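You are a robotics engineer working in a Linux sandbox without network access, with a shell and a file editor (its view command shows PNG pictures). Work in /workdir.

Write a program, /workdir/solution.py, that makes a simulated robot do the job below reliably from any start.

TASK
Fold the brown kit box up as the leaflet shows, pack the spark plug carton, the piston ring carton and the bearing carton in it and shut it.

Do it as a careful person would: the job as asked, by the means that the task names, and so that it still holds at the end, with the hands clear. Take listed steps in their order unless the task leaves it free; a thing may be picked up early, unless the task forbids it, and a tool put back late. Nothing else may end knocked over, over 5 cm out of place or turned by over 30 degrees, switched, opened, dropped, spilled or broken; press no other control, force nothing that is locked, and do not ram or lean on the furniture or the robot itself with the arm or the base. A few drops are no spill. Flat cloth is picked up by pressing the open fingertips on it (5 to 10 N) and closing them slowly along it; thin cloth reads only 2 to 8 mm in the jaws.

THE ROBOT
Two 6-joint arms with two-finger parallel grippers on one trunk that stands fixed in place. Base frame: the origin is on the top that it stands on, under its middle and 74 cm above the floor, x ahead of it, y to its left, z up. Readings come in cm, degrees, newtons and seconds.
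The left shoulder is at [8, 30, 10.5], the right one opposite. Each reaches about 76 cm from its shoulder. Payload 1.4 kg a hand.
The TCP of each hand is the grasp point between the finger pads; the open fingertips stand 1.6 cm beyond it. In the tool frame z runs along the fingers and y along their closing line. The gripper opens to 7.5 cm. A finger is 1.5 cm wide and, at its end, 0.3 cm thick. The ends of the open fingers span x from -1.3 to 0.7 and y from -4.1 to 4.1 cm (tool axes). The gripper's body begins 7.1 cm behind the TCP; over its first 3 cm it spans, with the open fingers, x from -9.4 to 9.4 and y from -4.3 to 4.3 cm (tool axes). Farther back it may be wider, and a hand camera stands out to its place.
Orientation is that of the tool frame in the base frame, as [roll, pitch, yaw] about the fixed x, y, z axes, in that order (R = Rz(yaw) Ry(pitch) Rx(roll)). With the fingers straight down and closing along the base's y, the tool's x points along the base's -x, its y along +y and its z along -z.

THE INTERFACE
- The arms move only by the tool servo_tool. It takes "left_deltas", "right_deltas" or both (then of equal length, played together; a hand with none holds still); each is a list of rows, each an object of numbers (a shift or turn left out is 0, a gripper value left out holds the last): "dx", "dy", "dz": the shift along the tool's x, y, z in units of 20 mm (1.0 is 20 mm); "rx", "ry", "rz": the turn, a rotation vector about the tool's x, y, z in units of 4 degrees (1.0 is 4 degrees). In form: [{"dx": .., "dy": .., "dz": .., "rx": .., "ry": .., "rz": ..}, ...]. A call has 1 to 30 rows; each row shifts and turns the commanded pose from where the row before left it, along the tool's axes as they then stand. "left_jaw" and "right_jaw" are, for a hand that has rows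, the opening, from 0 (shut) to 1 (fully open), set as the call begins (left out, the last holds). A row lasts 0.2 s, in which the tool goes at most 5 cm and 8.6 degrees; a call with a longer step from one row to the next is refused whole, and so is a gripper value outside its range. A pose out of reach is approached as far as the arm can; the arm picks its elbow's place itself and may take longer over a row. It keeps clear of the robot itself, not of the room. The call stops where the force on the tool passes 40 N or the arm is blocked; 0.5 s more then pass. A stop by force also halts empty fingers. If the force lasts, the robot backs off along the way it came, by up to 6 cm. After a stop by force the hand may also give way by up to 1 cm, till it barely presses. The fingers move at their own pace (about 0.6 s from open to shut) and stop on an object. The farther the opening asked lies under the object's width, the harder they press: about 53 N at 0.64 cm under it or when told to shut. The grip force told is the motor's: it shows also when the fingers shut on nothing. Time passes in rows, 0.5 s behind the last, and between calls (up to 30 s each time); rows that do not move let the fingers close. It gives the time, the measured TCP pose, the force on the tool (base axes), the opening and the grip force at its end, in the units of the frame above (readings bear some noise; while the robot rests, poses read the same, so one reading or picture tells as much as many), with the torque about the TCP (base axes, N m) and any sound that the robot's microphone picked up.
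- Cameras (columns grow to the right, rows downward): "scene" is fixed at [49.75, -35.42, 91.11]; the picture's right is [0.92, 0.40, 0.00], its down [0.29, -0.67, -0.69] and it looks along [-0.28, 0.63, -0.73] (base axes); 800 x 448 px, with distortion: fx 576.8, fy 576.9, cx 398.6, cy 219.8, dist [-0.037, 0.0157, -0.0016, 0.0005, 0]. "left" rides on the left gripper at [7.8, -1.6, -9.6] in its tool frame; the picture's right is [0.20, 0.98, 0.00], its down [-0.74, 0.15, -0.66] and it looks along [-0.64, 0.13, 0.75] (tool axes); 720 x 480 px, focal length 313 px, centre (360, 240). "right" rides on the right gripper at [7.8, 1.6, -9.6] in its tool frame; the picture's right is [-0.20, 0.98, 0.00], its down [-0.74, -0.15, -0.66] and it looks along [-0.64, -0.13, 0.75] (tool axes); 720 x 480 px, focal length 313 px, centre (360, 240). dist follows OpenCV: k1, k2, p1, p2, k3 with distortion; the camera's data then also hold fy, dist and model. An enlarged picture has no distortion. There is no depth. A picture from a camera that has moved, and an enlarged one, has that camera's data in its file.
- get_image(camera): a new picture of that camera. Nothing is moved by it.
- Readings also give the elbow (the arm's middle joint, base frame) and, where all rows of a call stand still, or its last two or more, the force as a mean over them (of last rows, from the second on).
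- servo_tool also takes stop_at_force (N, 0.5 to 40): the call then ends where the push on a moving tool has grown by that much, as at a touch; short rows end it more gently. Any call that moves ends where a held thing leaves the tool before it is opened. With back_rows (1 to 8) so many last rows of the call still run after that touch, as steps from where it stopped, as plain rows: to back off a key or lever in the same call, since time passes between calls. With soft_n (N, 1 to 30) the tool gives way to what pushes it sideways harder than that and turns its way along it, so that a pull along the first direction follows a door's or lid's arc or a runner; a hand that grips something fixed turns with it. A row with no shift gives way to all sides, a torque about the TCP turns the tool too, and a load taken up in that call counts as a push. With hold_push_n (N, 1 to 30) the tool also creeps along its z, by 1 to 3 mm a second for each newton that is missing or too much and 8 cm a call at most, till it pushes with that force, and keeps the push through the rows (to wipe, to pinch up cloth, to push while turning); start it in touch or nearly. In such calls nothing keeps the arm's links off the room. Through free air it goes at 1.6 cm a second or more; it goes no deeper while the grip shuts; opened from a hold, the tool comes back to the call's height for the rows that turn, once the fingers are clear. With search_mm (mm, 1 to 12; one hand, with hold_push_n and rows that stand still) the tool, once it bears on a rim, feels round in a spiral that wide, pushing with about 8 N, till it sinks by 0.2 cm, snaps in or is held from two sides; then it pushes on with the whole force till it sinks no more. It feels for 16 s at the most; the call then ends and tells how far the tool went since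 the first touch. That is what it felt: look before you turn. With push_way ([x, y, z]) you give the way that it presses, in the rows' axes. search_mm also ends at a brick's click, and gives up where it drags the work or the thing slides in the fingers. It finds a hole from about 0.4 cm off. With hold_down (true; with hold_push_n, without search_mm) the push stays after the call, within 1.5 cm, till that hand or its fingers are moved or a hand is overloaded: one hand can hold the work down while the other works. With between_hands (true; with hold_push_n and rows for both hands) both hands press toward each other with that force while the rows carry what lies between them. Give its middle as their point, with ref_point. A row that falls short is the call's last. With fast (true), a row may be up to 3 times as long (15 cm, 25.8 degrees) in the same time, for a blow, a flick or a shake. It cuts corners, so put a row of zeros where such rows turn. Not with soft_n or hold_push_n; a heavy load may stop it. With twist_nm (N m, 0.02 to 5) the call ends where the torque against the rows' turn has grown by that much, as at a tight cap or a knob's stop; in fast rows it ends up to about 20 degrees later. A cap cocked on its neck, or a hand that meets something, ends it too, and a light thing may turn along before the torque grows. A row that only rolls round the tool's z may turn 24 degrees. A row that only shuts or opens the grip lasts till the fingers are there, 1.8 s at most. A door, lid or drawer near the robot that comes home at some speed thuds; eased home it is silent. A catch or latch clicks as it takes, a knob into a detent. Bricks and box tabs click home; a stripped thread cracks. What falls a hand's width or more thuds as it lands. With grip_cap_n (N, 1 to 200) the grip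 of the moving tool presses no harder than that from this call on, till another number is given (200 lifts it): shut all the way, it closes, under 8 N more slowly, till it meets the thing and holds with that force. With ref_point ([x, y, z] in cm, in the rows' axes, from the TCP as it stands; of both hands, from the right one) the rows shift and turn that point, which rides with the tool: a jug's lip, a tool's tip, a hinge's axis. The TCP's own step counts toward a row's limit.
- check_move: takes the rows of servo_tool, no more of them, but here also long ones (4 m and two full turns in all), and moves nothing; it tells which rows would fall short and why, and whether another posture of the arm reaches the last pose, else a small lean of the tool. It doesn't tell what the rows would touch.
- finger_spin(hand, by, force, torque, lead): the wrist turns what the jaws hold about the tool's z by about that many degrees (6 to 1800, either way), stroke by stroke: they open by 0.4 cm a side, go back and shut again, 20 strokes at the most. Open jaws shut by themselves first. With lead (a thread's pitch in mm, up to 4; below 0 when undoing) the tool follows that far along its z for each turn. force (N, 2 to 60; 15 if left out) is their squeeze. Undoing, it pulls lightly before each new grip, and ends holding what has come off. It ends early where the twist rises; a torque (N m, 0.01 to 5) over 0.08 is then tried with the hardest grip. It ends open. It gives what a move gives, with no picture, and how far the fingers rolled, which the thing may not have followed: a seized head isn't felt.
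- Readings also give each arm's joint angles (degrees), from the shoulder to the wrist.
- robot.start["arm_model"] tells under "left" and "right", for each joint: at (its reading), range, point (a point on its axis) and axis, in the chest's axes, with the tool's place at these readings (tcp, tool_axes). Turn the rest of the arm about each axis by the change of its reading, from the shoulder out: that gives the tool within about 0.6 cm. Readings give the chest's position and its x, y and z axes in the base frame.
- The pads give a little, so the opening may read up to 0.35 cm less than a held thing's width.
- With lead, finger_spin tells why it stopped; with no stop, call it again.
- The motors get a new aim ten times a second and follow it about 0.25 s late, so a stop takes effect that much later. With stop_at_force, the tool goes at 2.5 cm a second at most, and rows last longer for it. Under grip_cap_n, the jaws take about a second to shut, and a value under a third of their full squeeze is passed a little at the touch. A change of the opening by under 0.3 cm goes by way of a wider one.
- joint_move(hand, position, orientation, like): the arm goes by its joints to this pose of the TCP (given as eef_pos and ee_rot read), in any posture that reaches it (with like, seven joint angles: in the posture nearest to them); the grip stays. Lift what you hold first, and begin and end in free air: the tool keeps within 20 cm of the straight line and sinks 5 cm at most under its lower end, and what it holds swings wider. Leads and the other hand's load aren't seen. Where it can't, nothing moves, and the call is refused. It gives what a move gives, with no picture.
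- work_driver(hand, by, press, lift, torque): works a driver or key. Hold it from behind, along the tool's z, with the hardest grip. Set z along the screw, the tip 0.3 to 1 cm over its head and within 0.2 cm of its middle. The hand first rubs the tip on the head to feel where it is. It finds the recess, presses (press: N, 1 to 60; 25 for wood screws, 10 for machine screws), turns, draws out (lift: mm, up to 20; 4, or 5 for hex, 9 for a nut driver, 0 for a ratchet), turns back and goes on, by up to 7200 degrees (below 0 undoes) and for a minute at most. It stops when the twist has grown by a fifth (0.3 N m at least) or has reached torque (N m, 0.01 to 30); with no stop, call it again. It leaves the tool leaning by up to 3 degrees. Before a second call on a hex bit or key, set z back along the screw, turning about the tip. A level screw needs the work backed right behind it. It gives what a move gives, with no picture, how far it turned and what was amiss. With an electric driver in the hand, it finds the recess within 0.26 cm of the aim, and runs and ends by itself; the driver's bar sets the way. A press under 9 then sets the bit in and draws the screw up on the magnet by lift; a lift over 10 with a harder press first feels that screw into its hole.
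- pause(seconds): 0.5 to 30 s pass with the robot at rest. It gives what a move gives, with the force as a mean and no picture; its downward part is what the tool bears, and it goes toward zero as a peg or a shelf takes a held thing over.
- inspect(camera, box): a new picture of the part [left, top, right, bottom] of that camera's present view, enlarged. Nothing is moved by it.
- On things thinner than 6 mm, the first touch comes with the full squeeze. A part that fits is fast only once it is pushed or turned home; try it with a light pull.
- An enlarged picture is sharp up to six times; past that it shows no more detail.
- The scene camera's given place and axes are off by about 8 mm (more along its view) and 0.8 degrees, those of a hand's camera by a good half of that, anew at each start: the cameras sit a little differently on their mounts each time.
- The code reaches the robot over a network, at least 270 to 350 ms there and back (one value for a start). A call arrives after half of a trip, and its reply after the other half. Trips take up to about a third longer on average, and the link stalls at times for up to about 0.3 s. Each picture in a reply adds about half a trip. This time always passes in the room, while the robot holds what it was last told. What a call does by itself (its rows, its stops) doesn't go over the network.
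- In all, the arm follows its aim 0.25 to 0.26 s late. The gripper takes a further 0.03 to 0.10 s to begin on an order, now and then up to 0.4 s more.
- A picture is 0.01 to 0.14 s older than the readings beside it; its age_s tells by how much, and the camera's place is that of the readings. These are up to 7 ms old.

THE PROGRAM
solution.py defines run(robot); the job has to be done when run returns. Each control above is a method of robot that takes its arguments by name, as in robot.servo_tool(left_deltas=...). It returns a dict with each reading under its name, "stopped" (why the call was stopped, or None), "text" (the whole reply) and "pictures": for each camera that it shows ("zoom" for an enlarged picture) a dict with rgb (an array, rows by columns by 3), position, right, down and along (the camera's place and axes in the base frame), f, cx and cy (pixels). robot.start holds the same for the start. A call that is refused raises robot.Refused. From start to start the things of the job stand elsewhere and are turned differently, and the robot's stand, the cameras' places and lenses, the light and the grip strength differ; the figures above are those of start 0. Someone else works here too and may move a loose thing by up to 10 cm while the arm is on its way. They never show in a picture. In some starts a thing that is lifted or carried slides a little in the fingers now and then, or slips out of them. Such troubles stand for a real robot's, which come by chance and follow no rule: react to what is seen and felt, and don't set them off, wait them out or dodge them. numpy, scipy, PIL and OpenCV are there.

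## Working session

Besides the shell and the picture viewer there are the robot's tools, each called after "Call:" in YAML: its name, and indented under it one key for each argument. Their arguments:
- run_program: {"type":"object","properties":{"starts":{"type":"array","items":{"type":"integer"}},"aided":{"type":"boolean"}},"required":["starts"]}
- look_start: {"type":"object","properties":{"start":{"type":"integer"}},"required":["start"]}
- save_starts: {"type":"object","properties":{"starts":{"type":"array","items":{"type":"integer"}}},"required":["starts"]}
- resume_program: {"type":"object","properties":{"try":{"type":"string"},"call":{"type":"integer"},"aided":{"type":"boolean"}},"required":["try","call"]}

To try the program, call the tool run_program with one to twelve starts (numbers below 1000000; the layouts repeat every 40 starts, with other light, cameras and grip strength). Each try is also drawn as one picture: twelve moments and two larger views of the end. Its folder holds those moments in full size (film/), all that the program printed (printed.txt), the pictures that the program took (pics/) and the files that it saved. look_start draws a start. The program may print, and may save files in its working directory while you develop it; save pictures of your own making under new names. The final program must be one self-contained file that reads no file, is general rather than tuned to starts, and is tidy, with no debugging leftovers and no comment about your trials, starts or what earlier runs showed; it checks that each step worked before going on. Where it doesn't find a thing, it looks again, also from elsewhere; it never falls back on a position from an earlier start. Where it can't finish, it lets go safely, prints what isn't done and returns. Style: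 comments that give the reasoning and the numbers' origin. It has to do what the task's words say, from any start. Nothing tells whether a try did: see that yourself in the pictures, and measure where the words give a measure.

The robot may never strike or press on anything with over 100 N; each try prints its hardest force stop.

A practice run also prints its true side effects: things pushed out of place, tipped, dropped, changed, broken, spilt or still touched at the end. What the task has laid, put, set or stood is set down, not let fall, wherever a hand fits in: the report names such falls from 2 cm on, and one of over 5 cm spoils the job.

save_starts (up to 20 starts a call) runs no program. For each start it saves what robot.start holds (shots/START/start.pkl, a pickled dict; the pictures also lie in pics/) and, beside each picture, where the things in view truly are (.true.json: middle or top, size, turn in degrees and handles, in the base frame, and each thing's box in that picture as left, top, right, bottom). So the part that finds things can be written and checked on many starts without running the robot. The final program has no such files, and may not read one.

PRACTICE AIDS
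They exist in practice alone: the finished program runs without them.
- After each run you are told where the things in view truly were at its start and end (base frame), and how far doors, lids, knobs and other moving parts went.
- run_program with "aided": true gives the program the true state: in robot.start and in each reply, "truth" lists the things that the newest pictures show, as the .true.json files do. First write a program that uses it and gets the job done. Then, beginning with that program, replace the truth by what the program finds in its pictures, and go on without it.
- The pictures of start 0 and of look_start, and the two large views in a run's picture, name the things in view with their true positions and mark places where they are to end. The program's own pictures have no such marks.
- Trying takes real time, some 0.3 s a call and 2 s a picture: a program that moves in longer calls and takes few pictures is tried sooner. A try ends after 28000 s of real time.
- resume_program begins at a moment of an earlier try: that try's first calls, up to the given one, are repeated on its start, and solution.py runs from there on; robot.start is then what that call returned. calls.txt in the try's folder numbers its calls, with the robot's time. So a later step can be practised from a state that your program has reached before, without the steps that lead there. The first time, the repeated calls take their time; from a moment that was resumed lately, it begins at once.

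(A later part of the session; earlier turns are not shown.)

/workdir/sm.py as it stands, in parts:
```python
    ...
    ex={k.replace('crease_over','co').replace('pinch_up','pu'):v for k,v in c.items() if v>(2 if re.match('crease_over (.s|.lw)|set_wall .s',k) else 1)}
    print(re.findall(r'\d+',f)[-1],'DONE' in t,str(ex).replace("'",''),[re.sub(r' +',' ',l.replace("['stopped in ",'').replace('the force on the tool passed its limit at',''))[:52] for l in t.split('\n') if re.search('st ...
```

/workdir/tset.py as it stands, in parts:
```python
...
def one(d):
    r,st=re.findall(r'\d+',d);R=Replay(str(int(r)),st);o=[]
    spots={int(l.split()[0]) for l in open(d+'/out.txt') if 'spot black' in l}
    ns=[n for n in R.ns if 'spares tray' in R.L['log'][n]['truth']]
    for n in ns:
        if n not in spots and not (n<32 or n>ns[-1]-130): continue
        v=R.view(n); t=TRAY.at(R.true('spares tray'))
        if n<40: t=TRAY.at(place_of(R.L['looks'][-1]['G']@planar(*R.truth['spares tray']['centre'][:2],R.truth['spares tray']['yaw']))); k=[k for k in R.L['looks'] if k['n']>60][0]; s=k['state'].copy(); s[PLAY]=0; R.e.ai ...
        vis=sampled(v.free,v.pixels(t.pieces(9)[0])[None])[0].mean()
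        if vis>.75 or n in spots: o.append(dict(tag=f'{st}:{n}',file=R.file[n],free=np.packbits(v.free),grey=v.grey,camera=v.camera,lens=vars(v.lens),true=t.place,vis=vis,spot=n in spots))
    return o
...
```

View /workdir/v/a.png

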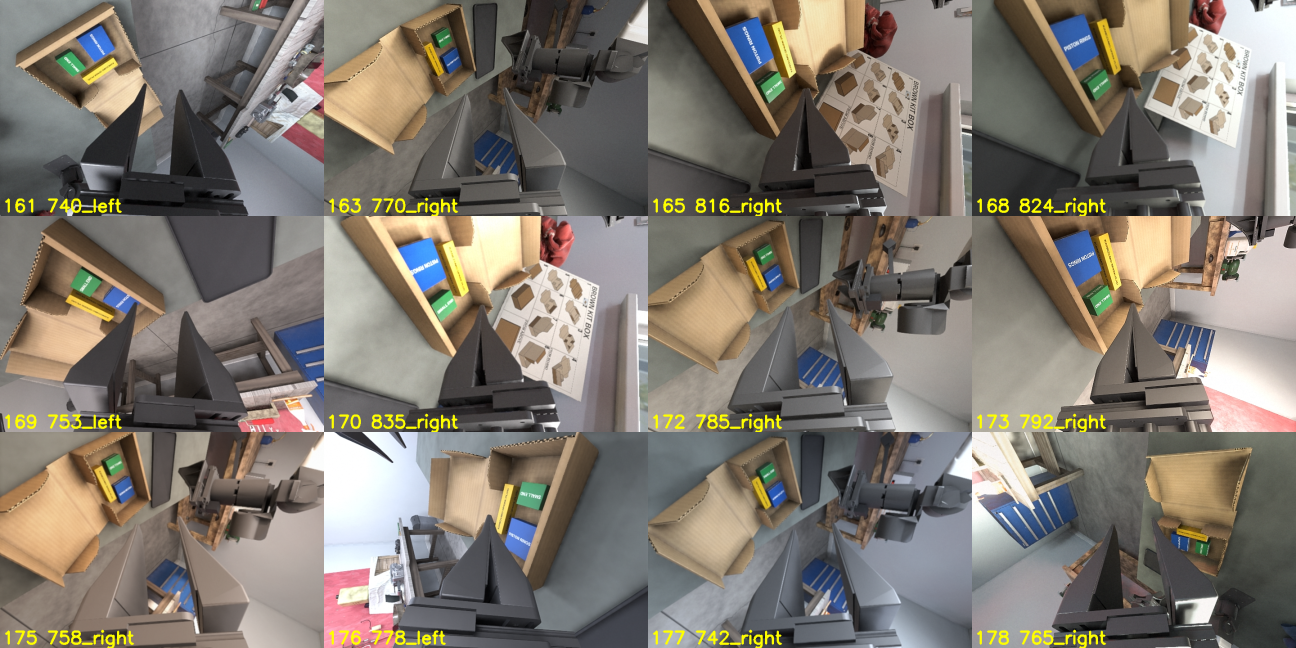

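View /workdir/runs/064_start169/film.png

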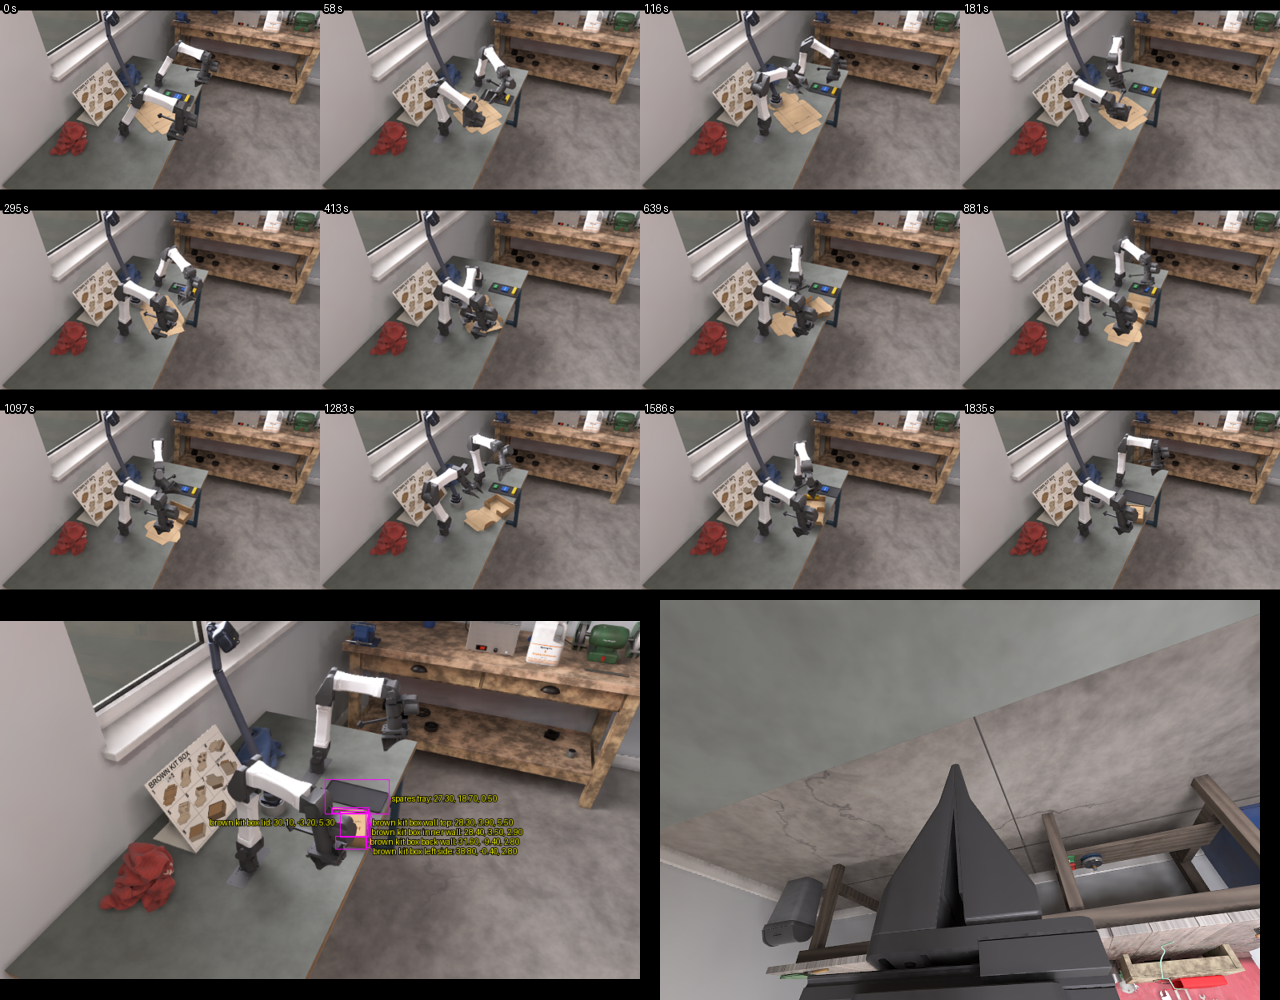

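```bash
cd /workdir; cp solution.py old/final_064.py; ls runs/064_start169; for r in 58 60 62 63; do grep -H -B3 -E "^  ! .*(force|blocked)" runs/0${r}_start*/out.txt | grep -E " > |  ! |move (box|tray)" | sed -E 's/runs\///; s/\/out.txt//; s/the force on the tool passed its limit at//; s/\(the readings.*//' | cut -c1-130; done
```

```text
calls.txt
film
film.png
pics
printed.txt
solution.py
058_start43-155 > pinch_up ls left -1 10 0 room 2.1
058_start43-168 > pinch_up ls left -1 0 -3 room 2.0
058_start43:  ! 176 ['stopped in row 11 (left hand):  40 N 
058_start48-528 > crease_over rlw left 1 -20 0 room 2.5
058_start48-540 > pinch_up llw left -1 0 0 room 3.0
058_start48:  ! 548 ['stopped in row 2 (left hand):  40 N 
058_start48-576 > crease_over llw left -1 12 0 room 2.7
058_start48:  ! 584 ['stopped in row 4 (left hand):  40 N 
058_start50-441 > pinch_up lf left 1 0 0 room 2.9
058_start50-453 > pinch_up lf left 1 0 -3 room 3.3
058_start50:  ! 461 ['stopped in row 14 (left hand):  40 N 
058_start50-464 > pinch_up lf left 1 10 3 room 2.2
058_start50:  ! 470 ['stopped in row 2 (left hand):  43 N 
058_start50-557 > pinch_up llw left -1 0 0 room 3.6
058_start50-569 > pinch_up llw left -1 0 -0.5 room 3.3
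058_start50:  ! 574 ['stopped in row 3 (left hand):  40 N 
058_start52-72 > pinch_up ls right -1 0 0 room 2.8
058_start52:  ! 80 ['stopped in row 1 (right hand):  40 N 
058_start52-573 > crease_over rlw right 1 0 0 room 3.1
058_start52:  ! 581 ['stopped in row 5 (right hand):  40 N 
058_start53-176 > pinch_up rs left 1 -10 0 room 4.4
058_start53:  ! 184 ['stopped in row 2 (left hand):  40 N 
058_start53-511 > crease_over llw left -1 0 0 room 3.0
058_start53:  ! 520 ['stopped in row 3 (left hand):  40 N 
058_start57-66 > pinch_up ls left 1 0 0 room 4.0
058_start57:  ! 73 ['stopped in row 3 (left hand):  40 N 
058_start57-613 > crease_over rlw right 1 0 0 room 2.9
058_start57:  ! 620 ['stopped in row 4 (right hand):  40 N 
058_start58-71 > pinch_up ls right -1 0 0 room 3.5
058_start58:  ! 79 ['stopped in row 1 (right hand):  40 N 
058_start58-134 > pinch_up iw left 1 0 -1.8 room 3.1
058_start58-146 > pinch_up rs right 1 0 -3 room 3.3
058_start58:  ! 154 ['stopped in row 3 (right hand):  40 N 
058_start58-612 > pinch_up rlw right 1 -10 0 room 3.4
058_start58-625 > pinch_up rlw right 1 -10 0.5 room 3.1
058_start58:  ! 630 ['stopped in row 2 (right hand):  40 N 
058_start58-668 > crease_over rlw right 1 -12 0 room 3.7
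058_start58:  ! 676 ['stopped in row 5 (right hand):  40 N 
058_start61-67 > pinch_up ls left 1 0 0 room 4.4
058_start61:  ! 75 ['stopped in row 1 (left hand):  40 N 
058_start61-643 > pinch_up llw left -1 0 0 room 4.0
058_start61:  ! 650 ['stopped in row 2 (left hand):  42 N 
060_start62-151 > pinch_up iw left -1 0 0 room 3.8
060_start62-165 > pinch_up iw left -1 0 1.8 room 3.2
060_start62:  ! 173 ['stopped in row 13 (left hand):  40 N 
060_start66-86 > pinch_up ls right -1 0 0 room 5.1
060_start66:  ! 94 ['stopped in row 11 (right hand):  40 N 
060_start66-200 > crease_over rs left -1 20 -3 room 2.5
060_start66:  ! 207 ['stopped in row 4 (left hand):  40 N 
060_start74-77 > pinch_up ls left 1 0 0 room 3.4
060_start74:  ! 87 ['stopped in row 1 (left hand):  40 N 
060_start76-189 > pinch_up rs right 1 0 0 room 3.6
060_start76:  ! 197 ['stopped in row 11 (right hand):  40 N 
060_start77-148 > pinch_up rs right 1 0 0 room 3.3
060_start77-161 > crease_over rs left -1 20 -3 room 3.4
060_start77:  ! 168 ['stopped in row 5 (left hand):  40 N 
060_start79-114 > pinch_up iw left 1 0 0 room 3.7
060_start79-127 > pinch_up iw left 1 0 -1.8 room 3.0
060_start79:  ! 135 ['stopped in row 11 (left hand):  40 N 
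060_start96-377 > set_wall rs left -1 0 0 room 3.2
060_start96-388 > roll_front  left 1 -10 room 3.7
060_start96:  ! 401 ['heard: click, click', 'stopped in row 13 (left hand):  40 N 
062_start129-87 > pinch_up rs left 1 -10 0 room 3.9
062_start129:  ! 96 ['stopped in row 14 (left hand):  40 N 
062_start80-65 > pinch_up ls right -1 10 0 room 3.1
062_start80:  ! 74 ['stopped in row 15 (right hand):  40 N 
062_start80-133 > pinch_up iw left 1 0 -1.8 room 3.1
062_start80-145 > pinch_up rs right 1 0 0 room 2.8
062_start80:  ! 154 ['stopped in row 11 (right hand):  40 N 
062_start87-153 > pinch_up iw left 1 0 0 room 3.3
062_start87-165 > pinch_up iw left 1 0 -1.8 room 3.1
062_start87:  ! 173 ['stopped in row 13 (left hand):  40 N 
062_start95-153 > pinch_up rs right 1 0 0 room 3.4
062_start95:  ! 162 ['stopped in row 11 (right hand):  40 N 
```

```bash
cd /workdir && ./mk '' && python3 -c "import solution"
```

```text
(no output)
```

Call:
run_program:
  starts: [169,180,181,182,183,185,186,187,189,190,192,193]
  aided: true

```text
start 169: the program ran to its end; ended at 1923 s after 741 calls; force stops 1, the hardest at 40 N; side effects: none; picture: runs/065_start169/film.png
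truly, at the start (base frame, cm): brown kit box middle [20.2, -5.4, 0.2], turned 58.0 degrees; spark plug carton middle [35.2, 19.0, 1.5], turned -90.0 degrees; brown kit box inside top [20.0, -5.3, 0.3], turned 58.0 degrees; piston ring carton middle [27.4, 19.0, 1.3], turned -90.0 degrees; bearing carton middle [19.0, 19.1, 1.4], turned -90.0 degrees; spares tray middle [27.0, 19.0, 0.5], turned -90.0 degrees; brown kit box inner wall middle [33.4, -13.5, 0.2], turned to -0.0 degrees (shut 90.0, open 0.0); brown kit box wall top middle [30.9, -12.0, 0.2], turned to -0.0 degrees (shut 90.0, open 0.0); brown kit box left front ear middle [22.1, -20.4, 0.2], turned to -0.0 degrees (shut 90.0, open 0.0); brown kit box front wall middle [28.3, -10.4, 0.2], turned to -0.0 degrees (shut 90.0, open 0.0); brown kit box right side middle [26.4, 4.7, 0.2], turned to -0.0 degrees (shut 90.0, open 0.0); brown kit box left side middle [14.0, -15.4, 0.2], turned to -0.0 degrees (shut 90.0, open 0.0); brown kit box right front ear middle [34.5, -0.3, 0.2], turned to -0.0 degrees (shut 90.0, open 0.0); brown kit box left back ear middle [5.9, -10.4, 0.2], turned to 0.0 degrees (shut 90.0, open 0.0); brown kit box back wall middle [12.0, -0.4, 0.2], turned to -0.0 degrees (shut 90.0, open 0.0); brown kit box lid middle [4.3, 4.4, 0.2], turned to -0.0 degrees (shut 90.0, open 0.0)
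truly, at the end (base frame, cm): brown kit box middle [28.9, -1.9, 0.2], turned -165.0 degrees; spares tray middle [27.1, 18.9, 0.5], turned -91.0 degrees; brown kit box back wall middle [30.6, -8.7, 2.8], turned to 87.8 degrees (shut 90.0, open 0.0); brown kit box wall top middle [27.2, 4.5, 5.5], turned to 88.1 degrees (shut 90.0, open 0.0); brown kit box front wall middle [27.1, 4.8, 2.8], turned to 89.5 degrees (shut 90.0, open 0.0); brown kit box inner wall middle [27.3, 4.2, 2.9], turned to 91.1 degrees (shut 90.0, open 0.0); brown kit box lid middle [29.1, -2.6, 5.1], turned to 95.1 degrees (shut 90.0, open 0.0); brown kit box left side middle [37.8, 0.4, 2.8], turned to 89.8 degrees (shut 90.0, open 0.0)
truly, parts that move: brown kit box inner wall turns from 90 (shut) to 0 (open) degrees: -0 at the start, -0.3 to 110.4 on the way, 91.1 at the end; brown kit box wall top turns from 90 (shut) to 0 (open) degrees: -0 at the start, -0.9 to 97 on the way, 88.1 at the end; brown kit box left front ear turns from 90 (shut) to 0 (open) degrees: -0 at the start, -43.7 to 164.5 on the way, 89.6 at the end; brown kit box front wall turns from 90 (shut) to 0 (open) degrees: -0 at the start, -0.3 to 90.6 on the way, 89.5 at the end; brown kit box right side turns from 90 (shut) to 0 (open) degrees: -0 at the start, -0 to 151.5 on the way, 91.3 at the end; brown kit box left side turns from 90 (shut) to 0 (open) degrees: -0 at the start, -0 to 152.3 on the way, 89.8 at the end; brown kit box right front ear turns from 90 (shut) to 0 (open) degrees: -0 at the start, -39.7 to 158.2 on the way, 89.6 at the end; brown kit box left back ear turns from 90 (shut) to 0 (open) degrees: 0 at the start, -44 to 164.7 on the way, 89.5 at the end

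start 180: the program ran to its end; ended at 1786 s after 692 calls; force stops 1, the hardest at 40 N; side effects: none; picture: runs/065_start180/film.png
truly, at the start (base frame, cm): brown kit box middle [29.1, 12.1, 0.2], turned -149.0 degrees; spark plug carton middle [13.7, 59.5, 1.5], turned 69.0 degrees; brown kit box inside top [29.1, 11.9, 0.3], turned -149.0 degrees; piston ring carton middle [21.0, 56.7, 1.3], turned 69.0 degrees; bearing carton middle [28.8, 53.8, 1.4], turned 69.0 degrees; brown kit box left front ear middle [34.2, 26.3, 0.2], turned to -0.0 degrees (shut 90.0, open 0.0); brown kit box left side middle [39.2, 18.2, 0.2], turned to -0.0 degrees (shut 90.0, open 0.0); brown kit box front wall middle [24.1, 20.2, 0.2], turned to -0.0 degrees (shut 90.0, open 0.0); brown kit box wall top middle [22.5, 22.8, 0.2], turned to -0.0 degrees (shut 90.0, open 0.0); brown kit box lid flap middle [43.2, -11.2, 0.2], turned to 0.0 degrees (shut 90.0, open 0.0); brown kit box inner wall middle [21.0, 25.3, 0.2], turned to 0.0 degrees (shut 90.0, open 0.0); brown kit box left back ear middle [44.1, 10.1, 0.2], turned to 0.0 degrees (shut 90.0, open 0.0); brown kit box lid middle [38.7, -3.9, 0.2], turned to -0.0 degrees (shut 90.0, open 0.0); brown kit box back wall middle [34.0, 3.9, 0.2], turned to -0.0 degrees (shut 90.0, open 0.0); brown kit box left lid wing middle [48.0, 1.4, 0.2], turned to 0.0 degrees (shut 90.0, open 0.0); brown kit box right front ear middle [14.0, 14.0, 0.2], turned to -0.0 degrees (shut 90.0, open 0.0)
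truly, at the end (base frame, cm): brown kit box middle [26.6, 11.6, 0.2], turned -157.0 degrees; spark plug carton middle [13.7, 59.5, 1.5], turned 69.0 degrees; brown kit box inside top [26.6, 11.4, 0.3], turned -157.0 degrees; piston ring carton middle [21.0, 56.7, 1.3], turned 69.0 degrees; bearing carton middle [28.8, 53.8, 1.4], turned 69.0 degrees; brown kit box wall top middle [23.9, 17.6, 5.5], turned to 82.5 degrees (shut 90.0, open 0.0); brown kit box left side middle [34.9, 15.2, 2.8], turned to 91.4 degrees (shut 90.0, open 0.0); brown kit box front wall middle [23.8, 17.9, 2.8], turned to 89.5 degrees (shut 90.0, open 0.0); brown kit box inner wall middle [24.1, 17.3, 2.9], turned to 96.7 degrees (shut 90.0, open 0.0); brown kit box lid flap middle [36.4, -11.1, 7.3], turned to 64.4 degrees (shut 90.0, open 0.0); brown kit box left back ear middle [34.8, 8.2, 2.7], turned to 93.6 degrees (shut 90.0, open 0.0); spares tray middle [21.3, 56.6, 0.5], turned 69.0 degrees; brown kit box right lid wing middle [25.9, -8.3, 5.4], turned to 97.0 degrees (shut 90.0, open 0.0); brown kit box lid middle [33.8, -5.1, 3.4], turned to -1.3 degrees (shut 90.0, open 0.0); brown kit box right side middle [18.2, 7.9, 2.8], turned to 91.4 degrees (shut 90.0, open 0.0); brown kit box back wall middle [30.3, 2.9, 0.9], turned to 16.8 degrees (shut 90.0, open 0.0)
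truly, parts that move: brown kit box left front ear turns from 90 (shut) to 0 (open) degrees: -0 at the start, -45.2 to 163.6 on the way, 89.6 at the end; brown kit box left side turns from 90 (shut) to 0 (open) degrees: -0 at the start, -0 to 152.7 on the way, 91.4 at the end; brown kit box front wall turns from 90 (shut) to 0 (open) degrees: -0 at the start, -0.2 to 90.6 on the way, 89.5 at the end; brown kit box wall top turns from 90 (shut) to 0 (open) degrees: -0 at the start, -0 to 97.6 on the way, 82.5 at the end; brown kit box lid flap turns from 90 (shut) to 0 (open) degrees: 0 at the start, 0 to 111.7 on the way, 64.4 at the end; brown kit box inner wall turns from 90 (shut) to 0 (open) degrees: 0 at the start, -0.3 to 109.6 on the way, 96.7 at the end; brown kit box left back ear turns from 90 (shut) to 0 (open) degrees: 0 at the start, -45.6 to 163.9 on the way, 93.6 at the end; brown kit box lid turns from 90 (shut) to 0 (open) degrees: -0 at the start, -1.3 to 9.4 on the way, -1.3 at the end

start 181: the program ran to its end; ended at 1866 s after 752 calls; force stops 1, the hardest at 40 N; side effects: none; picture: runs/065_start181/film.png
truly, at the start (base frame, cm): brown kit box middle [19.6, 4.3, 0.2], turned -129.0 degrees; spark plug carton middle [26.7, -25.4, 1.5], turned 0.0 degrees; brown kit box inside top [19.8, 4.2, 0.3], turned -129.0 degrees; piston ring carton middle [26.6, -33.2, 1.3], turned 0.0 degrees; bearing carton middle [26.6, -41.6, 1.4], turned 0.0 degrees; spares tray middle [26.6, -33.6, 0.5], turned 0.0 degrees; red work t-shirt middle [56.8, 39.7, 4.4], its own corners (two of the hem, then the upper outer ends) [[66.2, 40.5, 0.4], [55.8, 37.8, 0.2], [64.9, 52.6, 1.2], [63.7, 33.8, 0.1]], the middle of its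 top edge [45.8, 42.9, 0.4], 12% lying open; brown kit box lid flap middle [40.8, -12.8, 0.2], turned to 0.0 degrees (shut 90.0, open 0.0); brown kit box right lid wing middle [27.6, -15.9, 0.2], turned to 0.0 degrees (shut 90.0, open 0.0); blue work shorts middle [56.6, -40.1, 3.4], its own corners (two of the hem, then the upper outer ends) [[61.2, -41.1, 0.1], [60.3, -28.2, 0.1], [49.9, -28.3, 0.5], [47.3, -43.1, 0.2]], the middle of its top edge [54.6, -32.5, 0.1], 18% lying open; brown kit box left side middle [27.1, 13.5, 0.2], turned to -0.0 degrees (shut 90.0, open 0.0); brown kit box left front ear middle [19.7, 19.5, 0.2], turned to -0.0 degrees (shut 90.0, open 0.0); brown kit box left back ear middle [34.5, 7.5, 0.2], turned to 0.0 degrees (shut 90.0, open 0.0); brown kit box lid middle [34.1, -7.4, 0.2], turned to -0.0 degrees (shut 90.0, open 0.0); brown kit box right back ear middle [19.6, -10.8, 0.2], turned to 0.0 degrees (shut 90.0, open 0.0); brown kit box left lid wing middle [41.1, 0.7, 0.2], turned to 0.0 degrees (shut 90.0, open 0.0)
truly, at the end (base frame, cm): brown kit box middle [29.6, -5.2, 0.2], turned -14.0 degrees; spares tray middle [25.6, -33.7, 0.5], turned 3.0 degrees; red work t-shirt middle [56.8, 39.7, 4.4], its own corners (two of the hem, then the upper outer ends) [[66.2, 40.5, 0.4], [55.8, 37.8, 0.2], [64.9, 52.6, 1.2], [63.7, 33.8, 0.1]], the middle of its top edge [45.8, 42.9, 0.4], 12% lying open; brown kit box wall top middle [28.0, -11.6, 5.5], turned to 87.3 degrees (shut 90.0, open 0.0); brown kit box front wall middle [28.0, -11.9, 2.8], turned to 89.5 degrees (shut 90.0, open 0.0); blue work shorts middle [56.6, -40.1, 3.4], its own corners (two of the hem, then the upper outer ends) [[61.2, -41.1, 0.1], [60.3, -28.2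, 0.1], [49.9, -28.3, 0.5], [47.3, -43.1, 0.2]], the middle of its top edge [54.6, -32.5, 0.1], 18% lying open; brown kit box inner wall middle [28.1, -11.2, 2.9], turned to 92.0 degrees (shut 90.0, open 0.0); brown kit box lid flap middle [28.2, -10.8, 2.9], turned to 86.1 degrees (shut 90.0, open 0.0); brown kit box right side middle [38.5, -7.5, 2.8], turned to 89.6 degrees (shut 90.0, open 0.0); brown kit box lid middle [29.8, -4.5, 5.3], turned to 93.7 degrees (shut 90.0, open 0.0); brown kit box back wall middle [31.4, 1.6, 2.8], turned to 87.7 degrees (shut 90.0, open 0.0); brown kit box left lid wing middle [21.4, -2.7, 3.3], turned to 91.7 degrees (shut 90.0, open 0.0); brown kit box left side middle [20.8, -3.0, 2.8], turned to 91.4 degrees (shut 90.0, open 0.0); box folding leaflet middle [59.9, 1.2, 13.3], turned -84.0 degrees
truly, parts that move: brown kit box lid flap turns from 90 (shut) to 0 (open) degrees: 0 at the start, 0 to 116.3 on the way, 86.1 at the end; brown kit box right lid wing turns from 90 (shut) to 0 (open) degrees: 0 at the start, 0 to 158.4 on the way, 92.7 at the end; brown kit box left side turns from 90 (shut) to 0 (open) degrees: -0 at the start, -0 to 153.6 on the way, 91.4 at the end; brown kit box left front ear turns from 90 (shut) to 0 (open) degrees: -0 at the start, -48.4 to 158.8 on the way, 89.6 at the end; brown kit box left back ear turns from 90 (shut) to 0 (open) degrees: 0 at the start, -48.7 to 163.1 on the way, 89.9 at the end; brown kit box lid turns from 90 (shut) to 0 (open) degrees: -0 at the start, -1 to 93.7 on the way, 93.7 at the end; brown kit box right back ear turns from 90 (shut) to 0 (open) degrees: 0 at the start, -48.1 to 167 on the way, 89.5 at the end; brown kit box left lid wing turns from 90 (shut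) to 0 (open) degrees: 0 at the start, 0 to 156 on the way, 91.7 at the end

start 182: the program ran to its end; ended at 199 s after 80 calls; force stops 0; side effects: none; picture: runs/065_start182/film.png
truly, at the start (base frame, cm): brown kit box middle [17.6, 6.2, 0.2], turned -82.0 degrees; spark plug carton middle [26.9, -24.6, 1.5], turned -12.0 degrees; brown kit box inside top [17.8, 6.3, 0.3], turned -82.0 degrees; piston ring carton middle [25.4, -32.3, 1.3], turned -12.0 degrees; bearing carton middle [23.7, -40.5, 1.4], turned -12.0 degrees; brown kit box left lid wing middle [34.8, 19.5, 0.2], turned to 0.0 degrees (shut 90.0, open 0.0); spares tray middle [25.3, -32.6, 0.5], turned -12.0 degrees; brown kit box left back ear middle [25.3, 19.3, 0.2], turned to 0.0 degrees (shut 90.0, open 0.0); red work t-shirt middle [56.8, 39.7, 4.4], its own corners (two of the hem, then the upper outer ends) [[66.2, 40.5, 0.4], [55.8, 37.8, 0.2], [64.9, 52.6, 1.2], [63.7, 33.8, 0.1]], the middle of its top edge [45.8, 42.9, 0.4], 12% lying open; blue work shorts middle [56.6, -40.1, 3.4], its own corners (two of the hem, then the upper outer ends) [[61.2, -41.1, 0.1], [60.3, -28.2, 0.1], [49.9, -28.3, 0.5], [47.3, -43.1, 0.2]], the middle of its top edge [54.6, -32.5, 0.1], 18% lying open; brown kit box lid flap middle [44.5, 10.2, 0.2], turned to 0.0 degrees (shut 90.0, open 0.0); brown kit box lid middle [36.0, 8.9, 0.2], turned to -0.0 degrees (shut 90.0, open 0.0); brown kit box back wall middle [27.1, 7.6, 0.2], turned to -0.0 degrees (shut 90.0, open 0.0); brown kit box left side middle [15.9, 17.9, 0.2], turned to -0.0 degrees (shut 90.0, open 0.0); brown kit box right back ear middle [28.7, -4.1, 0.2], turned to 0.0 degrees (shut 90.0, open 0.0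); brown kit box right lid wing middle [37.9, -1.6, 0.2], turned to 0.0 degrees (shut 90.0, open 0.0)
truly, at the end (base frame, cm): brown kit box middle [17.6, 6.2, 0.2], turned -82.0 degrees; spark plug carton middle [26.9, -24.6, 1.5], turned -12.0 degrees; brown kit box inside top [17.8, 6.3, 0.3], turned -82.0 degrees; piston ring carton middle [25.4, -32.3, 1.3], turned -12.0 degrees; bearing carton middle [23.7, -40.5, 1.4], turned -12.0 degrees; spares tray middle [25.3, -32.6, 0.5], turned -12.0 degrees; brown kit box left lid wing middle [34.8, 19.5, 0.2], turned to 0.0 degrees (shut 90.0, open 0.0); brown kit box left back ear middle [25.3, 19.3, 0.2], turned to 0.0 degrees (shut 90.0, open 0.0); red work t-shirt middle [56.8, 39.7, 4.4], its own corners (two of the hem, then the upper outer ends) [[66.2, 40.5, 0.4], [55.8, 37.8, 0.2], [64.9, 52.6, 1.2], [63.7, 33.8, 0.1]], the middle of its top edge [45.8, 42.9, 0.4], 12% lying open; blue work shorts middle [56.6, -40.1, 3.4], its own corners (two of the hem, then the upper outer ends) [[61.2, -41.1, 0.1], [60.3, -28.2, 0.1], [49.9, -28.3, 0.5], [47.3, -43.1, 0.2]], the middle of its top edge [54.6, -32.5, 0.1], 18% lying open; brown kit box left side middle [15.9, 17.9, 0.2], turned to -0.0 degrees (shut 90.0, open 0.0); brown kit box lid middle [36.0, 8.9, 0.2], turned to -0.0 degrees (shut 90.0, open 0.0); brown kit box lid flap middle [44.5, 10.2, 0.2], turned to 0.0 degrees (shut 90.0, open 0.0); brown kit box back wall middle [27.1, 7.6, 0.2], turned to -0.0 degrees (shut 90.0, open 0.0); brown kit box right side middle [19.3, -5.5, 0.2], turned to -0.0 degrees (shut 90.0, open 0.0); brown kit box left front ear middle [6.5, 16.5, 0.2], turned to -0.0 degrees (shut 90.0, open 0.0)
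truly, parts that move: brown kit box left lid wing turns from 90 (shut) to 0 (open) degrees: 0 at the start, 0 to 0 on the way, 0 at the end; brown kit box left back ear turns from 90 (shut) to 0 (open) degrees: 0 at the start, 0 to 0 on the way, 0 at the end; brown kit box lid flap turns from 90 (shut) to 0 (open) degrees: 0 at the start, 0 to 0 on the way, 0 at the end; brown kit box lid turns from 90 (shut) to 0 (open) degrees: -0 at the start, -0 to -0 on the way, -0 at the end; brown kit box back wall turns from 90 (shut) to 0 (open) degrees: -0 at the start, -0 to -0 on the way, -0 at the end; brown kit box left side turns from 90 (shut) to 0 (open) degrees: -0 at the start, -0 to -0 on the way, -0 at the end; brown kit box right back ear turns from 90 (shut) to 0 (open) degrees: 0 at the start, 0 to 0 on the way, 0 at the end; brown kit box right lid wing turns from 90 (shut) to 0 (open) degrees: 0 at the start, 0 to 0 on the way, 0 at the end

start 183: the program ran to its end; ended at 1849 s after 734 calls; force stops 0; side effects: none; picture: runs/065_start183/film.png
truly, at the start (base frame, cm): brown kit box middle [20.1, -14.6, 0.2], turned 93.0 degrees; spark plug carton middle [28.6, 13.4, 1.5], turned -84.0 degrees; piston ring carton middle [20.8, 12.6, 1.3], turned -84.0 degrees; bearing carton middle [12.5, 11.7, 1.4], turned -84.0 degrees; brown kit box left front ear middle [30.3, -25.8, 0.2], turned to -0.0 degrees (shut 90.0, open 0.0); brown kit box inner wall middle [35.6, -13.7, 0.2], turned to -0.0 degrees (shut 90.0, open 0.0); brown kit box wall top middle [32.7, -13.8, 0.2], turned to -0.0 degrees (shut 90.0, open 0.0); brown kit box front wall middle [29.7, -14.0, 0.2], turned to -0.0 degrees (shut 90.0, open 0.0); brown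 kit box left side middle [20.8, -26.4, 0.2], turned to -0.0 degrees (shut 90.0, open 0.0); spares tray middle [20.4, 12.5, 0.5], turned -84.0 degrees; brown kit box left back ear middle [11.3, -26.9, 0.2], turned to 0.0 degrees (shut 90.0, open 0.0); brown kit box back wall middle [10.6, -15.1, 0.2], turned to -0.0 degrees (shut 90.0, open 0.0); brown kit box right side middle [19.4, -2.8, 0.2], turned to -0.0 degrees (shut 90.0, open 0.0); brown kit box left lid wing middle [1.8, -26.3, 0.2], turned to 0.0 degrees (shut 90.0, open 0.0); brown kit box right back ear middle [9.9, -3.3, 0.2], turned to 0.0 degrees (shut 90.0, open 0.0); brown kit box lid middle [1.5, -15.6, 0.2], turned to -0.0 degrees (shut 90.0, open 0.0)
truly, at the end (base frame, cm): brown kit box back wall middle [31.7, -13.0, 2.8], turned to 87.8 degrees (shut 90.0, open 0.0); brown kit box lid middle [29.9, -6.9, 5.1], turned to 95.1 degrees (shut 90.0, open 0.0); spares tray middle [20.8, 12.4, 0.5], turned -84.0 degrees; brown kit box right side middle [21.0, -8.9, 2.8], turned to 91.3 degrees (shut 90.0, open 0.0); brown kit box left lid wing middle [38.1, -4.3, 3.1], turned to 93.1 degrees (shut 90.0, open 0.0); brown kit box left side middle [38.5, -3.6, 2.8], turned to 89.8 degrees (shut 90.0, open 0.0); brown kit box wall top middle [27.8, 0.1, 5.5], turned to 89.5 degrees (shut 90.0, open 0.0); brown kit box front wall middle [27.7, 0.4, 2.8], turned to 89.5 degrees (shut 90.0, open 0.0)
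truly, parts that move: brown kit box left front ear turns from 90 (shut) to 0 (open) degrees: -0 at the start, -44.6 to 165.1 on the way, 89.6 at the end; brown kit box inner wall turns from 90 (shut) to 0 (open) degrees: -0 at the start, -0.3 to 103.2 on the way, 89.8 at the end; brown kit box wall top turns from 90 (shut) to 0 (open) degrees: -0 at the start, -1.7 to 101.1 on the way, 89.5 at the end; brown kit box front wall turns from 90 (shut) to 0 (open) degrees: -0 at the start, -0.2 to 90.6 on the way, 89.5 at the end; brown kit box left side turns from 90 (shut) to 0 (open) degrees: -0 at the start, -0 to 152.5 on the way, 89.8 at the end; brown kit box left back ear turns from 90 (shut) to 0 (open) degrees: 0 at the start, -44.9 to 171.4 on the way, 90.4 at the end; brown kit box back wall turns from 90 (shut) to 0 (open) degrees: -0 at the start, -1 to 90.6 on the way, 87.8 at the end; brown kit box right side turns from 90 (shut) to 0 (open) degrees: -0 at the start, -0 to 153.4 on the way, 91.3 at the end

start 185: the program ran to its end; ended at 1780 s after 697 calls; force stops 0; side effects: none; picture: runs/065_start185/film.png
truly, at the start (base frame, cm): brown kit box middle [23.7, -22.0, 0.2], turned 102.0 degrees; spark plug carton middle [22.8, 13.6, 1.5], turned -95.0 degrees; brown kit box inside top [23.6, -22.1, 0.3], turned 102.0 degrees; piston ring carton middle [15.0, 14.2, 1.3], turned -95.0 degrees; bearing carton middle [6.7, 14.9, 1.4], turned -95.0 degrees; brown kit box left front ear middle [35.5, -31.6, 0.2], turned to -0.0 degrees (shut 90.0, open 0.0); brown kit box inner wall middle [38.9, -18.8, 0.2], turned to -0.0 degrees (shut 90.0, open 0.0); brown kit box wall top middle [36.0, -19.4, 0.2], turned to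 -0.0 degrees (shut 90.0, open 0.0); brown kit box front wall middle [33.1, -20.0, 0.2], turned to -0.0 degrees (shut 90.0, open 0.0); brown kit box left side middle [26.2, -33.6, 0.2], turned to -0.0 degrees (shut 90.0, open 0.0); brown kit box right front ear middle [30.5, -8.5, 0.2], turned to -0.0 degrees (shut 90.0, open 0.0); brown kit box left back ear middle [16.9, -35.6, 0.2], turned to 0.0 degrees (shut 90.0, open 0.0); brown kit box back wall middle [14.4, -24.1, 0.2], turned to -0.0 degrees (shut 90.0, open 0.0); brown kit box right side middle [21.2, -10.5, 0.2], turned to -0.0 degrees (shut 90.0, open 0.0); spares tray middle [14.7, 14.3, 0.5], turned -95.0 degrees; brown kit box right back ear middle [12.0, -12.5, 0.2], turned to 0.0 degrees (shut 90.0, open 0.0)
truly, at the end (base frame, cm): brown kit box back wall middle [34.7, -12.1, 2.8], turned to 87.8 degrees (shut 90.0, open 0.0); brown kit box lid middle [32.7, -6.2, 5.2], turned to 94.4 degrees (shut 90.0, open 0.0); brown kit box right side middle [23.9, -8.4, 2.8], turned to 91.3 degrees (shut 90.0, open 0.0); spares tray middle [14.4, 14.6, 0.5], turned -96.0 degrees; brown kit box left side middle [41.1, -2.5, 2.8], turned to 91.4 degrees (shut 90.0, open 0.0); brown kit box wall top middle [30.3, 0.7, 5.5], turned to 88.8 degrees (shut 90.0, open 0.0); brown kit box front wall middle [30.2, 1.1, 2.8], turned to 89.5 degrees (shut 90.0, open 0.0)
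truly, parts that move: brown kit box left front ear turns from 90 (shut) to 0 (open) degrees: -0 at the start, -45.3 to 162.5 on the way, 89.6 at the end; brown kit box inner wall turns from 90 (shut) to 0 (open) degrees: -0 at the start, -0.1 to 110.5 on the way, 90.5 at the end; brown kit box wall top turns from 90 (shut) to 0 (open) degrees: -0 at the start, -0 to 99.6 on the way, 88.8 at the end; brown kit box front wall turns from 90 (shut) to 0 (open) degrees: -0 at the start, -0.2 to 90.7 on the way, 89.5 at the end; brown kit box left side turns from 90 (shut) to 0 (open) degrees: -0 at the start, -0 to 152.7 on the way, 91.4 at the end; brown kit box right front ear turns from 90 (shut) to 0 (open) degrees: -0 at the start, -44.4 to 161.9 on the way, 89.6 at the end; brown kit box left back ear turns from 90 (shut) to 0 (open) degrees: 0 at the start, -45.6 to 170.6 on the way, 90.9 at the end; brown kit box back wall turns from 90 (shut) to 0 (open) degrees: -0 at the start, -0.9 to 90.5 on the way, 87.8 at the end

start 186: the program ran to its end; ended at 1792 s after 713 calls; force stops 0; side effects: none; picture: runs/065_start186/film.png
truly, at the start (base frame, cm): brown kit box middle [20.5, -11.5, 0.2], turned 155.0 degrees; spark plug carton middle [23.9, 14.8, 1.5], turned 180.0 degrees; brown kit box inside top [20.4, -11.7, 0.3], turned 155.0 degrees; piston ring carton middle [24.0, 22.6, 1.3], turned 180.0 degrees; bearing carton middle [24.1, 31.0, 1.4], turned 180.0 degrees; brown kit box left back ear middle [27.2, -25.1, 0.2], turned to 0.0 degrees (shut 90.0, open 0.0); brown kit box left side middle [31.2, -16.5, 0.2], turned to -0.0 degrees (shut 90.0, open 0.0); spares tray middle [24.0, 23.0, 0.5], turned 180.0 degrees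; brown kit box left lid wing middle [22.2, -33.2, 0.2], turned to 0.0 degrees (shut 90.0, open 0.0); brown kit box left front ear middle [35.2, -7.9, 0.2], turned to -0.0 degrees (shut 90.0, open 0.0); brown kit box back wall middle [16.4, -20.2, 0.2], turned to -0.0 degrees (shut 90.0, open 0.0); brown kit box lid middle [12.6, -28.4, 0.2], turned to 0.0 degrees (shut 90.0, open 0.0); brown kit box inner wall middle [27.0, 2.5, 0.2], turned to 0.0 degrees (shut 90.0, open 0.0); brown kit box front wall middle [24.5, -2.8, 0.2], turned to -0.0 degrees (shut 90.0, open 0.0); brown kit box lid flap middle [9.0, -36.2, 0.2], turned to 0.0 degrees (shut 90.0, open 0.0); brown kit box right back ear middle [5.8, -15.2, 0.2], turned to 0.0 degrees (shut 90.0, open 0.0)
truly, at the end (base frame, cm): spares tray middle [23.5, 22.9, 0.5], turned 176.0 degrees; brown kit box back wall middle [32.8, -9.9, 2.8], turned to 87.8 degrees (shut 90.0, open 0.0); brown kit box lid middle [31.2, -3.8, 5.2], turned to 94.3 degrees (shut 90.0, open 0.0); brown kit box wall top middle [29.4, 3.3, 5.4], turned to 91.4 degrees (shut 90.0, open 0.0); brown kit box front wall middle [29.3, 3.6, 2.8], turned to 89.5 degrees (shut 90.0, open 0.0); brown kit box right side middle [22.2, -5.4, 2.8], turned to 91.3 degrees (shut 90.0, open 0.0); brown kit box inner wall middle [29.5, 2.9, 2.8], turned to 87.8 degrees (shut 90.0, open 0.0); brown kit box lid flap middle [29.6, 2.5, 2.8], turned to 85.4 degrees (shut 90.0, open 0.0); brown kit box left lid wing middle [39.5, -1.4, 3.2], turned to 93.0 degrees (shut 90.0, open 0.0); brown kit box left side middle [39.8, -0.8, 2.8], turned to 91.4 degrees (shut 90.0, open 0.0)
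truly, parts that move: brown kit box left back ear turns from 90 (shut) to 0 (open) degrees: 0 at the start, -47.3 to 167.3 on the way, 90.9 at the end; brown kit box left side turns from 90 (shut) to 0 (open) degrees: -0 at the start, -0 to 153.2 on the way, 91.4 at the end; brown kit box left lid wing turns from 90 (shut) to 0 (open) degrees: 0 at the start, 0 to 158.7 on the way, 93 at the end; brown kit box left front ear turns from 90 (shut) to 0 (open) degrees: -0 at the start, -46.9 to 165.4 on the way, 89.6 at the end; brown kit box back wall turns from 90 (shut) to 0 (open) degrees: -0 at the start, -1.1 to 90.6 on the way, 87.8 at the end; brown kit box lid turns from 90 (shut) to 0 (open) degrees: 0 at the start, -1.2 to 94.3 on the way, 94.3 at the end; brown kit box inner wall turns from 90 (shut) to 0 (open) degrees: 0 at the start, -0.1 to 112.8 on the way, 87.8 at the end; brown kit box front wall turns from 90 (shut) to 0 (open) degrees: -0 at the start, -0.2 to 90.6 on the way, 89.5 at the end

start 187: the program ran to its end; ended at 2005 s after 779 calls; force stops 1, the hardest at 40 N; side effects: none; picture: runs/065_start187/film.png
truly, at the start (base frame, cm): brown kit box middle [22.0, -22.1, 0.2], turned 72.0 degrees; spark plug carton middle [29.2, 4.5, 1.5], turned -119.0 degrees; brown kit box inside top [21.8, -22.0, 0.3], turned 72.0 degrees; piston ring carton middle [22.4, 8.2, 1.3], turned -119.0 degrees; bearing carton middle [15.0, 12.2, 1.4], turned -119.0 degrees; brown kit box inner wall middle [36.7, -26.9, 0.2], turned to -0.0 degrees (shut 90.0, open 0.0); brown kit box wall top middle [33.9, -26.0, 0.2], turned to -0.0 degrees (shut 90.0, open 0.0); brown kit box front wall middle [31.1, -25.1, 0.2],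 turned to -0.0 degrees (shut 90.0, open 0.0); brown kit box left front ear middle [27.3, -36.2, 0.2], turned to -0.0 degrees (shut 90.0, open 0.0); brown kit box right front ear middle [34.7, -13.8, 0.2], turned to -0.0 degrees (shut 90.0, open 0.0); brown kit box left side middle [18.3, -33.3, 0.2], turned to -0.0 degrees (shut 90.0, open 0.0); brown kit box right side middle [25.7, -10.8, 0.2], turned to -0.0 degrees (shut 90.0, open 0.0); spares tray middle [22.0, 8.4, 0.5], turned -119.0 degrees; brown kit box back wall middle [12.9, -19.1, 0.2], turned to -0.0 degrees (shut 90.0, open 0.0); brown kit box left back ear middle [9.3, -30.3, 0.2], turned to 0.0 degrees (shut 90.0, open 0.0); brown kit box right back ear middle [16.7, -7.9, 0.2], turned to 0.0 degrees (shut 90.0, open 0.0)
truly, at the end (base frame, cm): brown kit box middle [33.3, -17.4, 0.2], turned -154.0 degrees; brown kit box back wall middle [36.4, -23.7, 2.8], turned to 87.8 degrees (shut 90.0, open 0.0); brown kit box lid middle [33.6, -18.1, 5.1], turned to 95.1 degrees (shut 90.0, open 0.0); brown kit box right side middle [25.1, -21.5, 2.8], turned to 91.3 degrees (shut 90.0, open 0.0); brown kit box wall top middle [30.4, -11.5, 5.5], turned to 84.9 degrees (shut 90.0, open 0.0); brown kit box left lid wing middle [41.2, -14.1, 3.1], turned to 92.8 degrees (shut 90.0, open 0.0); brown kit box lid flap middle [30.7, -12.3, 2.6], turned to 84.6 degrees (shut 90.0, open 0.0); brown kit box left side middle [41.5, -13.4, 2.8], turned to 89.8 degrees (shut 90.0, open 0.0); brown kit box inner wall middle [30.5, -11.9, 2.9], turned to 94.3 degrees (shut 90.0, open 0.0); brown kit box front wall middle [30.2, -11.2, 2.8], turned to 89.5 degrees (shut 90.0, open 0.0); spares tray middle [22.1, 7.8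, 0.5], turned -119.0 degrees
truly, parts that move: brown kit box inner wall turns from 90 (shut) to 0 (open) degrees: -0 at the start, -0.1 to 110.6 on the way, 94.3 at the end; brown kit box wall top turns from 90 (shut) to 0 (open) degrees: -0 at the start, -0 to 97.6 on the way, 84.9 at the end; brown kit box front wall turns from 90 (shut) to 0 (open) degrees: -0 at the start, -0.3 to 90.7 on the way, 89.5 at the end; brown kit box left front ear turns from 90 (shut) to 0 (open) degrees: -0 at the start, -44.7 to 163.6 on the way, 89.6 at the end; brown kit box right front ear turns from 90 (shut) to 0 (open) degrees: -0 at the start, -42.6 to 161.2 on the way, 89.6 at the end; brown kit box left side turns from 90 (shut) to 0 (open) degrees: -0 at the start, -0 to 152.6 on the way, 89.8 at the end; brown kit box right side turns from 90 (shut) to 0 (open) degrees: -0 at the start, -0 to 152.1 on the way, 91.3 at the end; brown kit box back wall turns from 90 (shut) to 0 (open) degrees: -0 at the start, -1 to 90.5 on the way, 87.8 at the end

start 189: the program ran to its end; ended at 1884 s after 736 calls; force stops 0; side effects: none; picture: runs/065_start189/film.png
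truly, at the start (base frame, cm): brown kit box middle [22.8, -9.3, 0.2], turned 74.0 degrees; spark plug carton middle [34.3, 16.7, 1.5], turned -137.0 degrees; piston ring carton middle [29.0, 22.4, 1.3], turned -137.0 degrees; bearing carton middle [23.3, 28.6, 1.4], turned -137.0 degrees; spares tray middle [28.7, 22.7, 0.5], turned -137.0 degrees; brown kit box left front ear middle [28.6, -23.3, 0.2], turned to -0.0 degrees (shut 90.0, open 0.0); brown kit box inner wall middle [37.6, -13.6, 0.2], turned to -0.0 degrees (shut 90.0, open 0.0); brown kit box wall top middle [34.8, -12.8, 0.2], turned to -0.0 degrees (shut 90.0, open 0.0); brown kit box front wall middle [32.0, -12.0, 0.2], turned to -0.0 degrees (shut 90.0, open 0.0); brown kit box left side middle [19.5, -20.6, 0.2], turned to -0.0 degrees (shut 90.0, open 0.0); brown kit box right front ear middle [35.2, -0.6, 0.2], turned to -0.0 degrees (shut 90.0, open 0.0); brown kit box right side middle [26.0, 2.1, 0.2], turned to -0.0 degrees (shut 90.0, open 0.0); brown kit box left back ear middle [10.3, -18.0, 0.2], turned to 0.0 degrees (shut 90.0, open 0.0); brown kit box right back ear middle [16.9, 4.7, 0.2], turned to 0.0 degrees (shut 90.0, open 0.0); brown kit box back wall middle [13.6, -6.6, 0.2], turned to -0.0 degrees (shut 90.0, open 0.0); brown kit box right lid wing middle [7.5, 6.2, 0.2], turned to 0.0 degrees (shut 90.0, open 0.0)
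truly, at the end (base frame, cm): spares tray middle [28.7, 22.1, 0.5], turned -136.0 degrees; brown kit box back wall middle [33.9, -12.1, 2.8], turned to 87.7 degrees (shut 90.0, open 0.0); brown kit box lid middle [31.9, -6.2, 5.4], turned to 93.2 degrees (shut 90.0, open 0.0); brown kit box right side middle [23.0, -8.4, 2.8], turned to 91.3 degrees (shut 90.0, open 0.0); brown kit box left side middle [40.2, -2.5, 2.8], turned to 91.4 degrees (shut 90.0, open 0.0); brown kit box wall top middle [29.5, 0.8, 5.4], turned to 91.8 degrees (shut 90.0, open 0.0); brown kit box front wall middle [29.4, 1.1, 2.8], turned to 89.5 degrees (shut 90.0, open 0.0); brown kit box lid flap middle [29.8, 0.0, 3.0], turned to 86.6 degrees (shut 90.0, open 0.0)
truly, parts that move: brown kit box left front ear turns from 90 (shut) to 0 (open) degrees: -0 at the start, -45.5 to 161 on the way, 89.6 at the end; brown kit box inner wall turns from 90 (shut) to 0 (open) degrees: -0 at the start, -0.2 to 110.2 on the way, 87.4 at the end; brown kit box wall top turns from 90 (shut) to 0 (open) degrees: -0 at the start, -0 to 105.2 on the way, 91.8 at the end; brown kit box front wall turns from 90 (shut) to 0 (open) degrees: -0 at the start, -0.4 to 90.6 on the way, 89.5 at the end; brown kit box left side turns from 90 (shut) to 0 (open) degrees: -0 at the start, -0 to 152.8 on the way, 91.4 at the end; brown kit box right front ear turns from 90 (shut) to 0 (open) degrees: -0 at the start, -41.9 to 160.4 on the way, 89.6 at the end; brown kit box right side turns from 90 (shut) to 0 (open) degrees: -0 at the start, -0 to 151.9 on the way, 91.3 at the end; brown kit box left back ear turns from 90 (shut) to 0 (open) degrees: 0 at the start, -45.9 to 164.8 on the way, 90.9 at the end

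start 190: the program ran to its end; ended at 1963 s after 760 calls; force stops 0; side effects: none; picture: runs/065_start190/film.png
truly, at the start (base frame, cm): brown kit box middle [20.4, -9.4, 0.2], turned 70.0 degrees; spark plug carton middle [31.7, 18.8, 1.5], turned -84.0 degrees; brown kit box inside top [20.3, -9.3, 0.3], turned 70.0 degrees; piston ring carton middle [23.9, 17.9, 1.3], turned -84.0 degrees; bearing carton middle [15.6, 17.0, 1.4], turned -84.0 degrees; brown kit box inner wall middle [35.0, -14.8, 0.2], turned to -0.0 degrees (shut 90.0, open 0.0); brown kit box left front ear middle [25.2, -23.8, 0.2], turned to -0.0 degrees (shut 90.0, open 0.0); brown kit box wall top middle [32.2, -13.8, 0.2], turned to -0.0 degrees (shut 90.0, open 0.0); spares tray middle [23.5, 17.9, 0.5], turned -84.0 degrees; brown kit box front wall middle [29.4, -12.7, 0.2], turned to -0.0 degrees (shut 90.0, open 0.0); brown kit box left side middle [16.3, -20.5, 0.2], turned to -0.0 degrees (shut 90.0, open 0.0); brown kit box right front ear middle [33.5, -1.7, 0.2], turned to -0.0 degrees (shut 90.0, open 0.0); brown kit box right side middle [24.6, 1.7, 0.2], turned to -0.0 degrees (shut 90.0, open 0.0); brown kit box right back ear middle [15.7, 5.0, 0.2], turned to 0.0 degrees (shut 90.0, open 0.0); brown kit box left back ear middle [7.4, -17.2, 0.2], turned to 0.0 degrees (shut 90.0, open 0.0); brown kit box back wall middle [11.5, -6.1, 0.2], turned to -0.0 degrees (shut 90.0, open 0.0)
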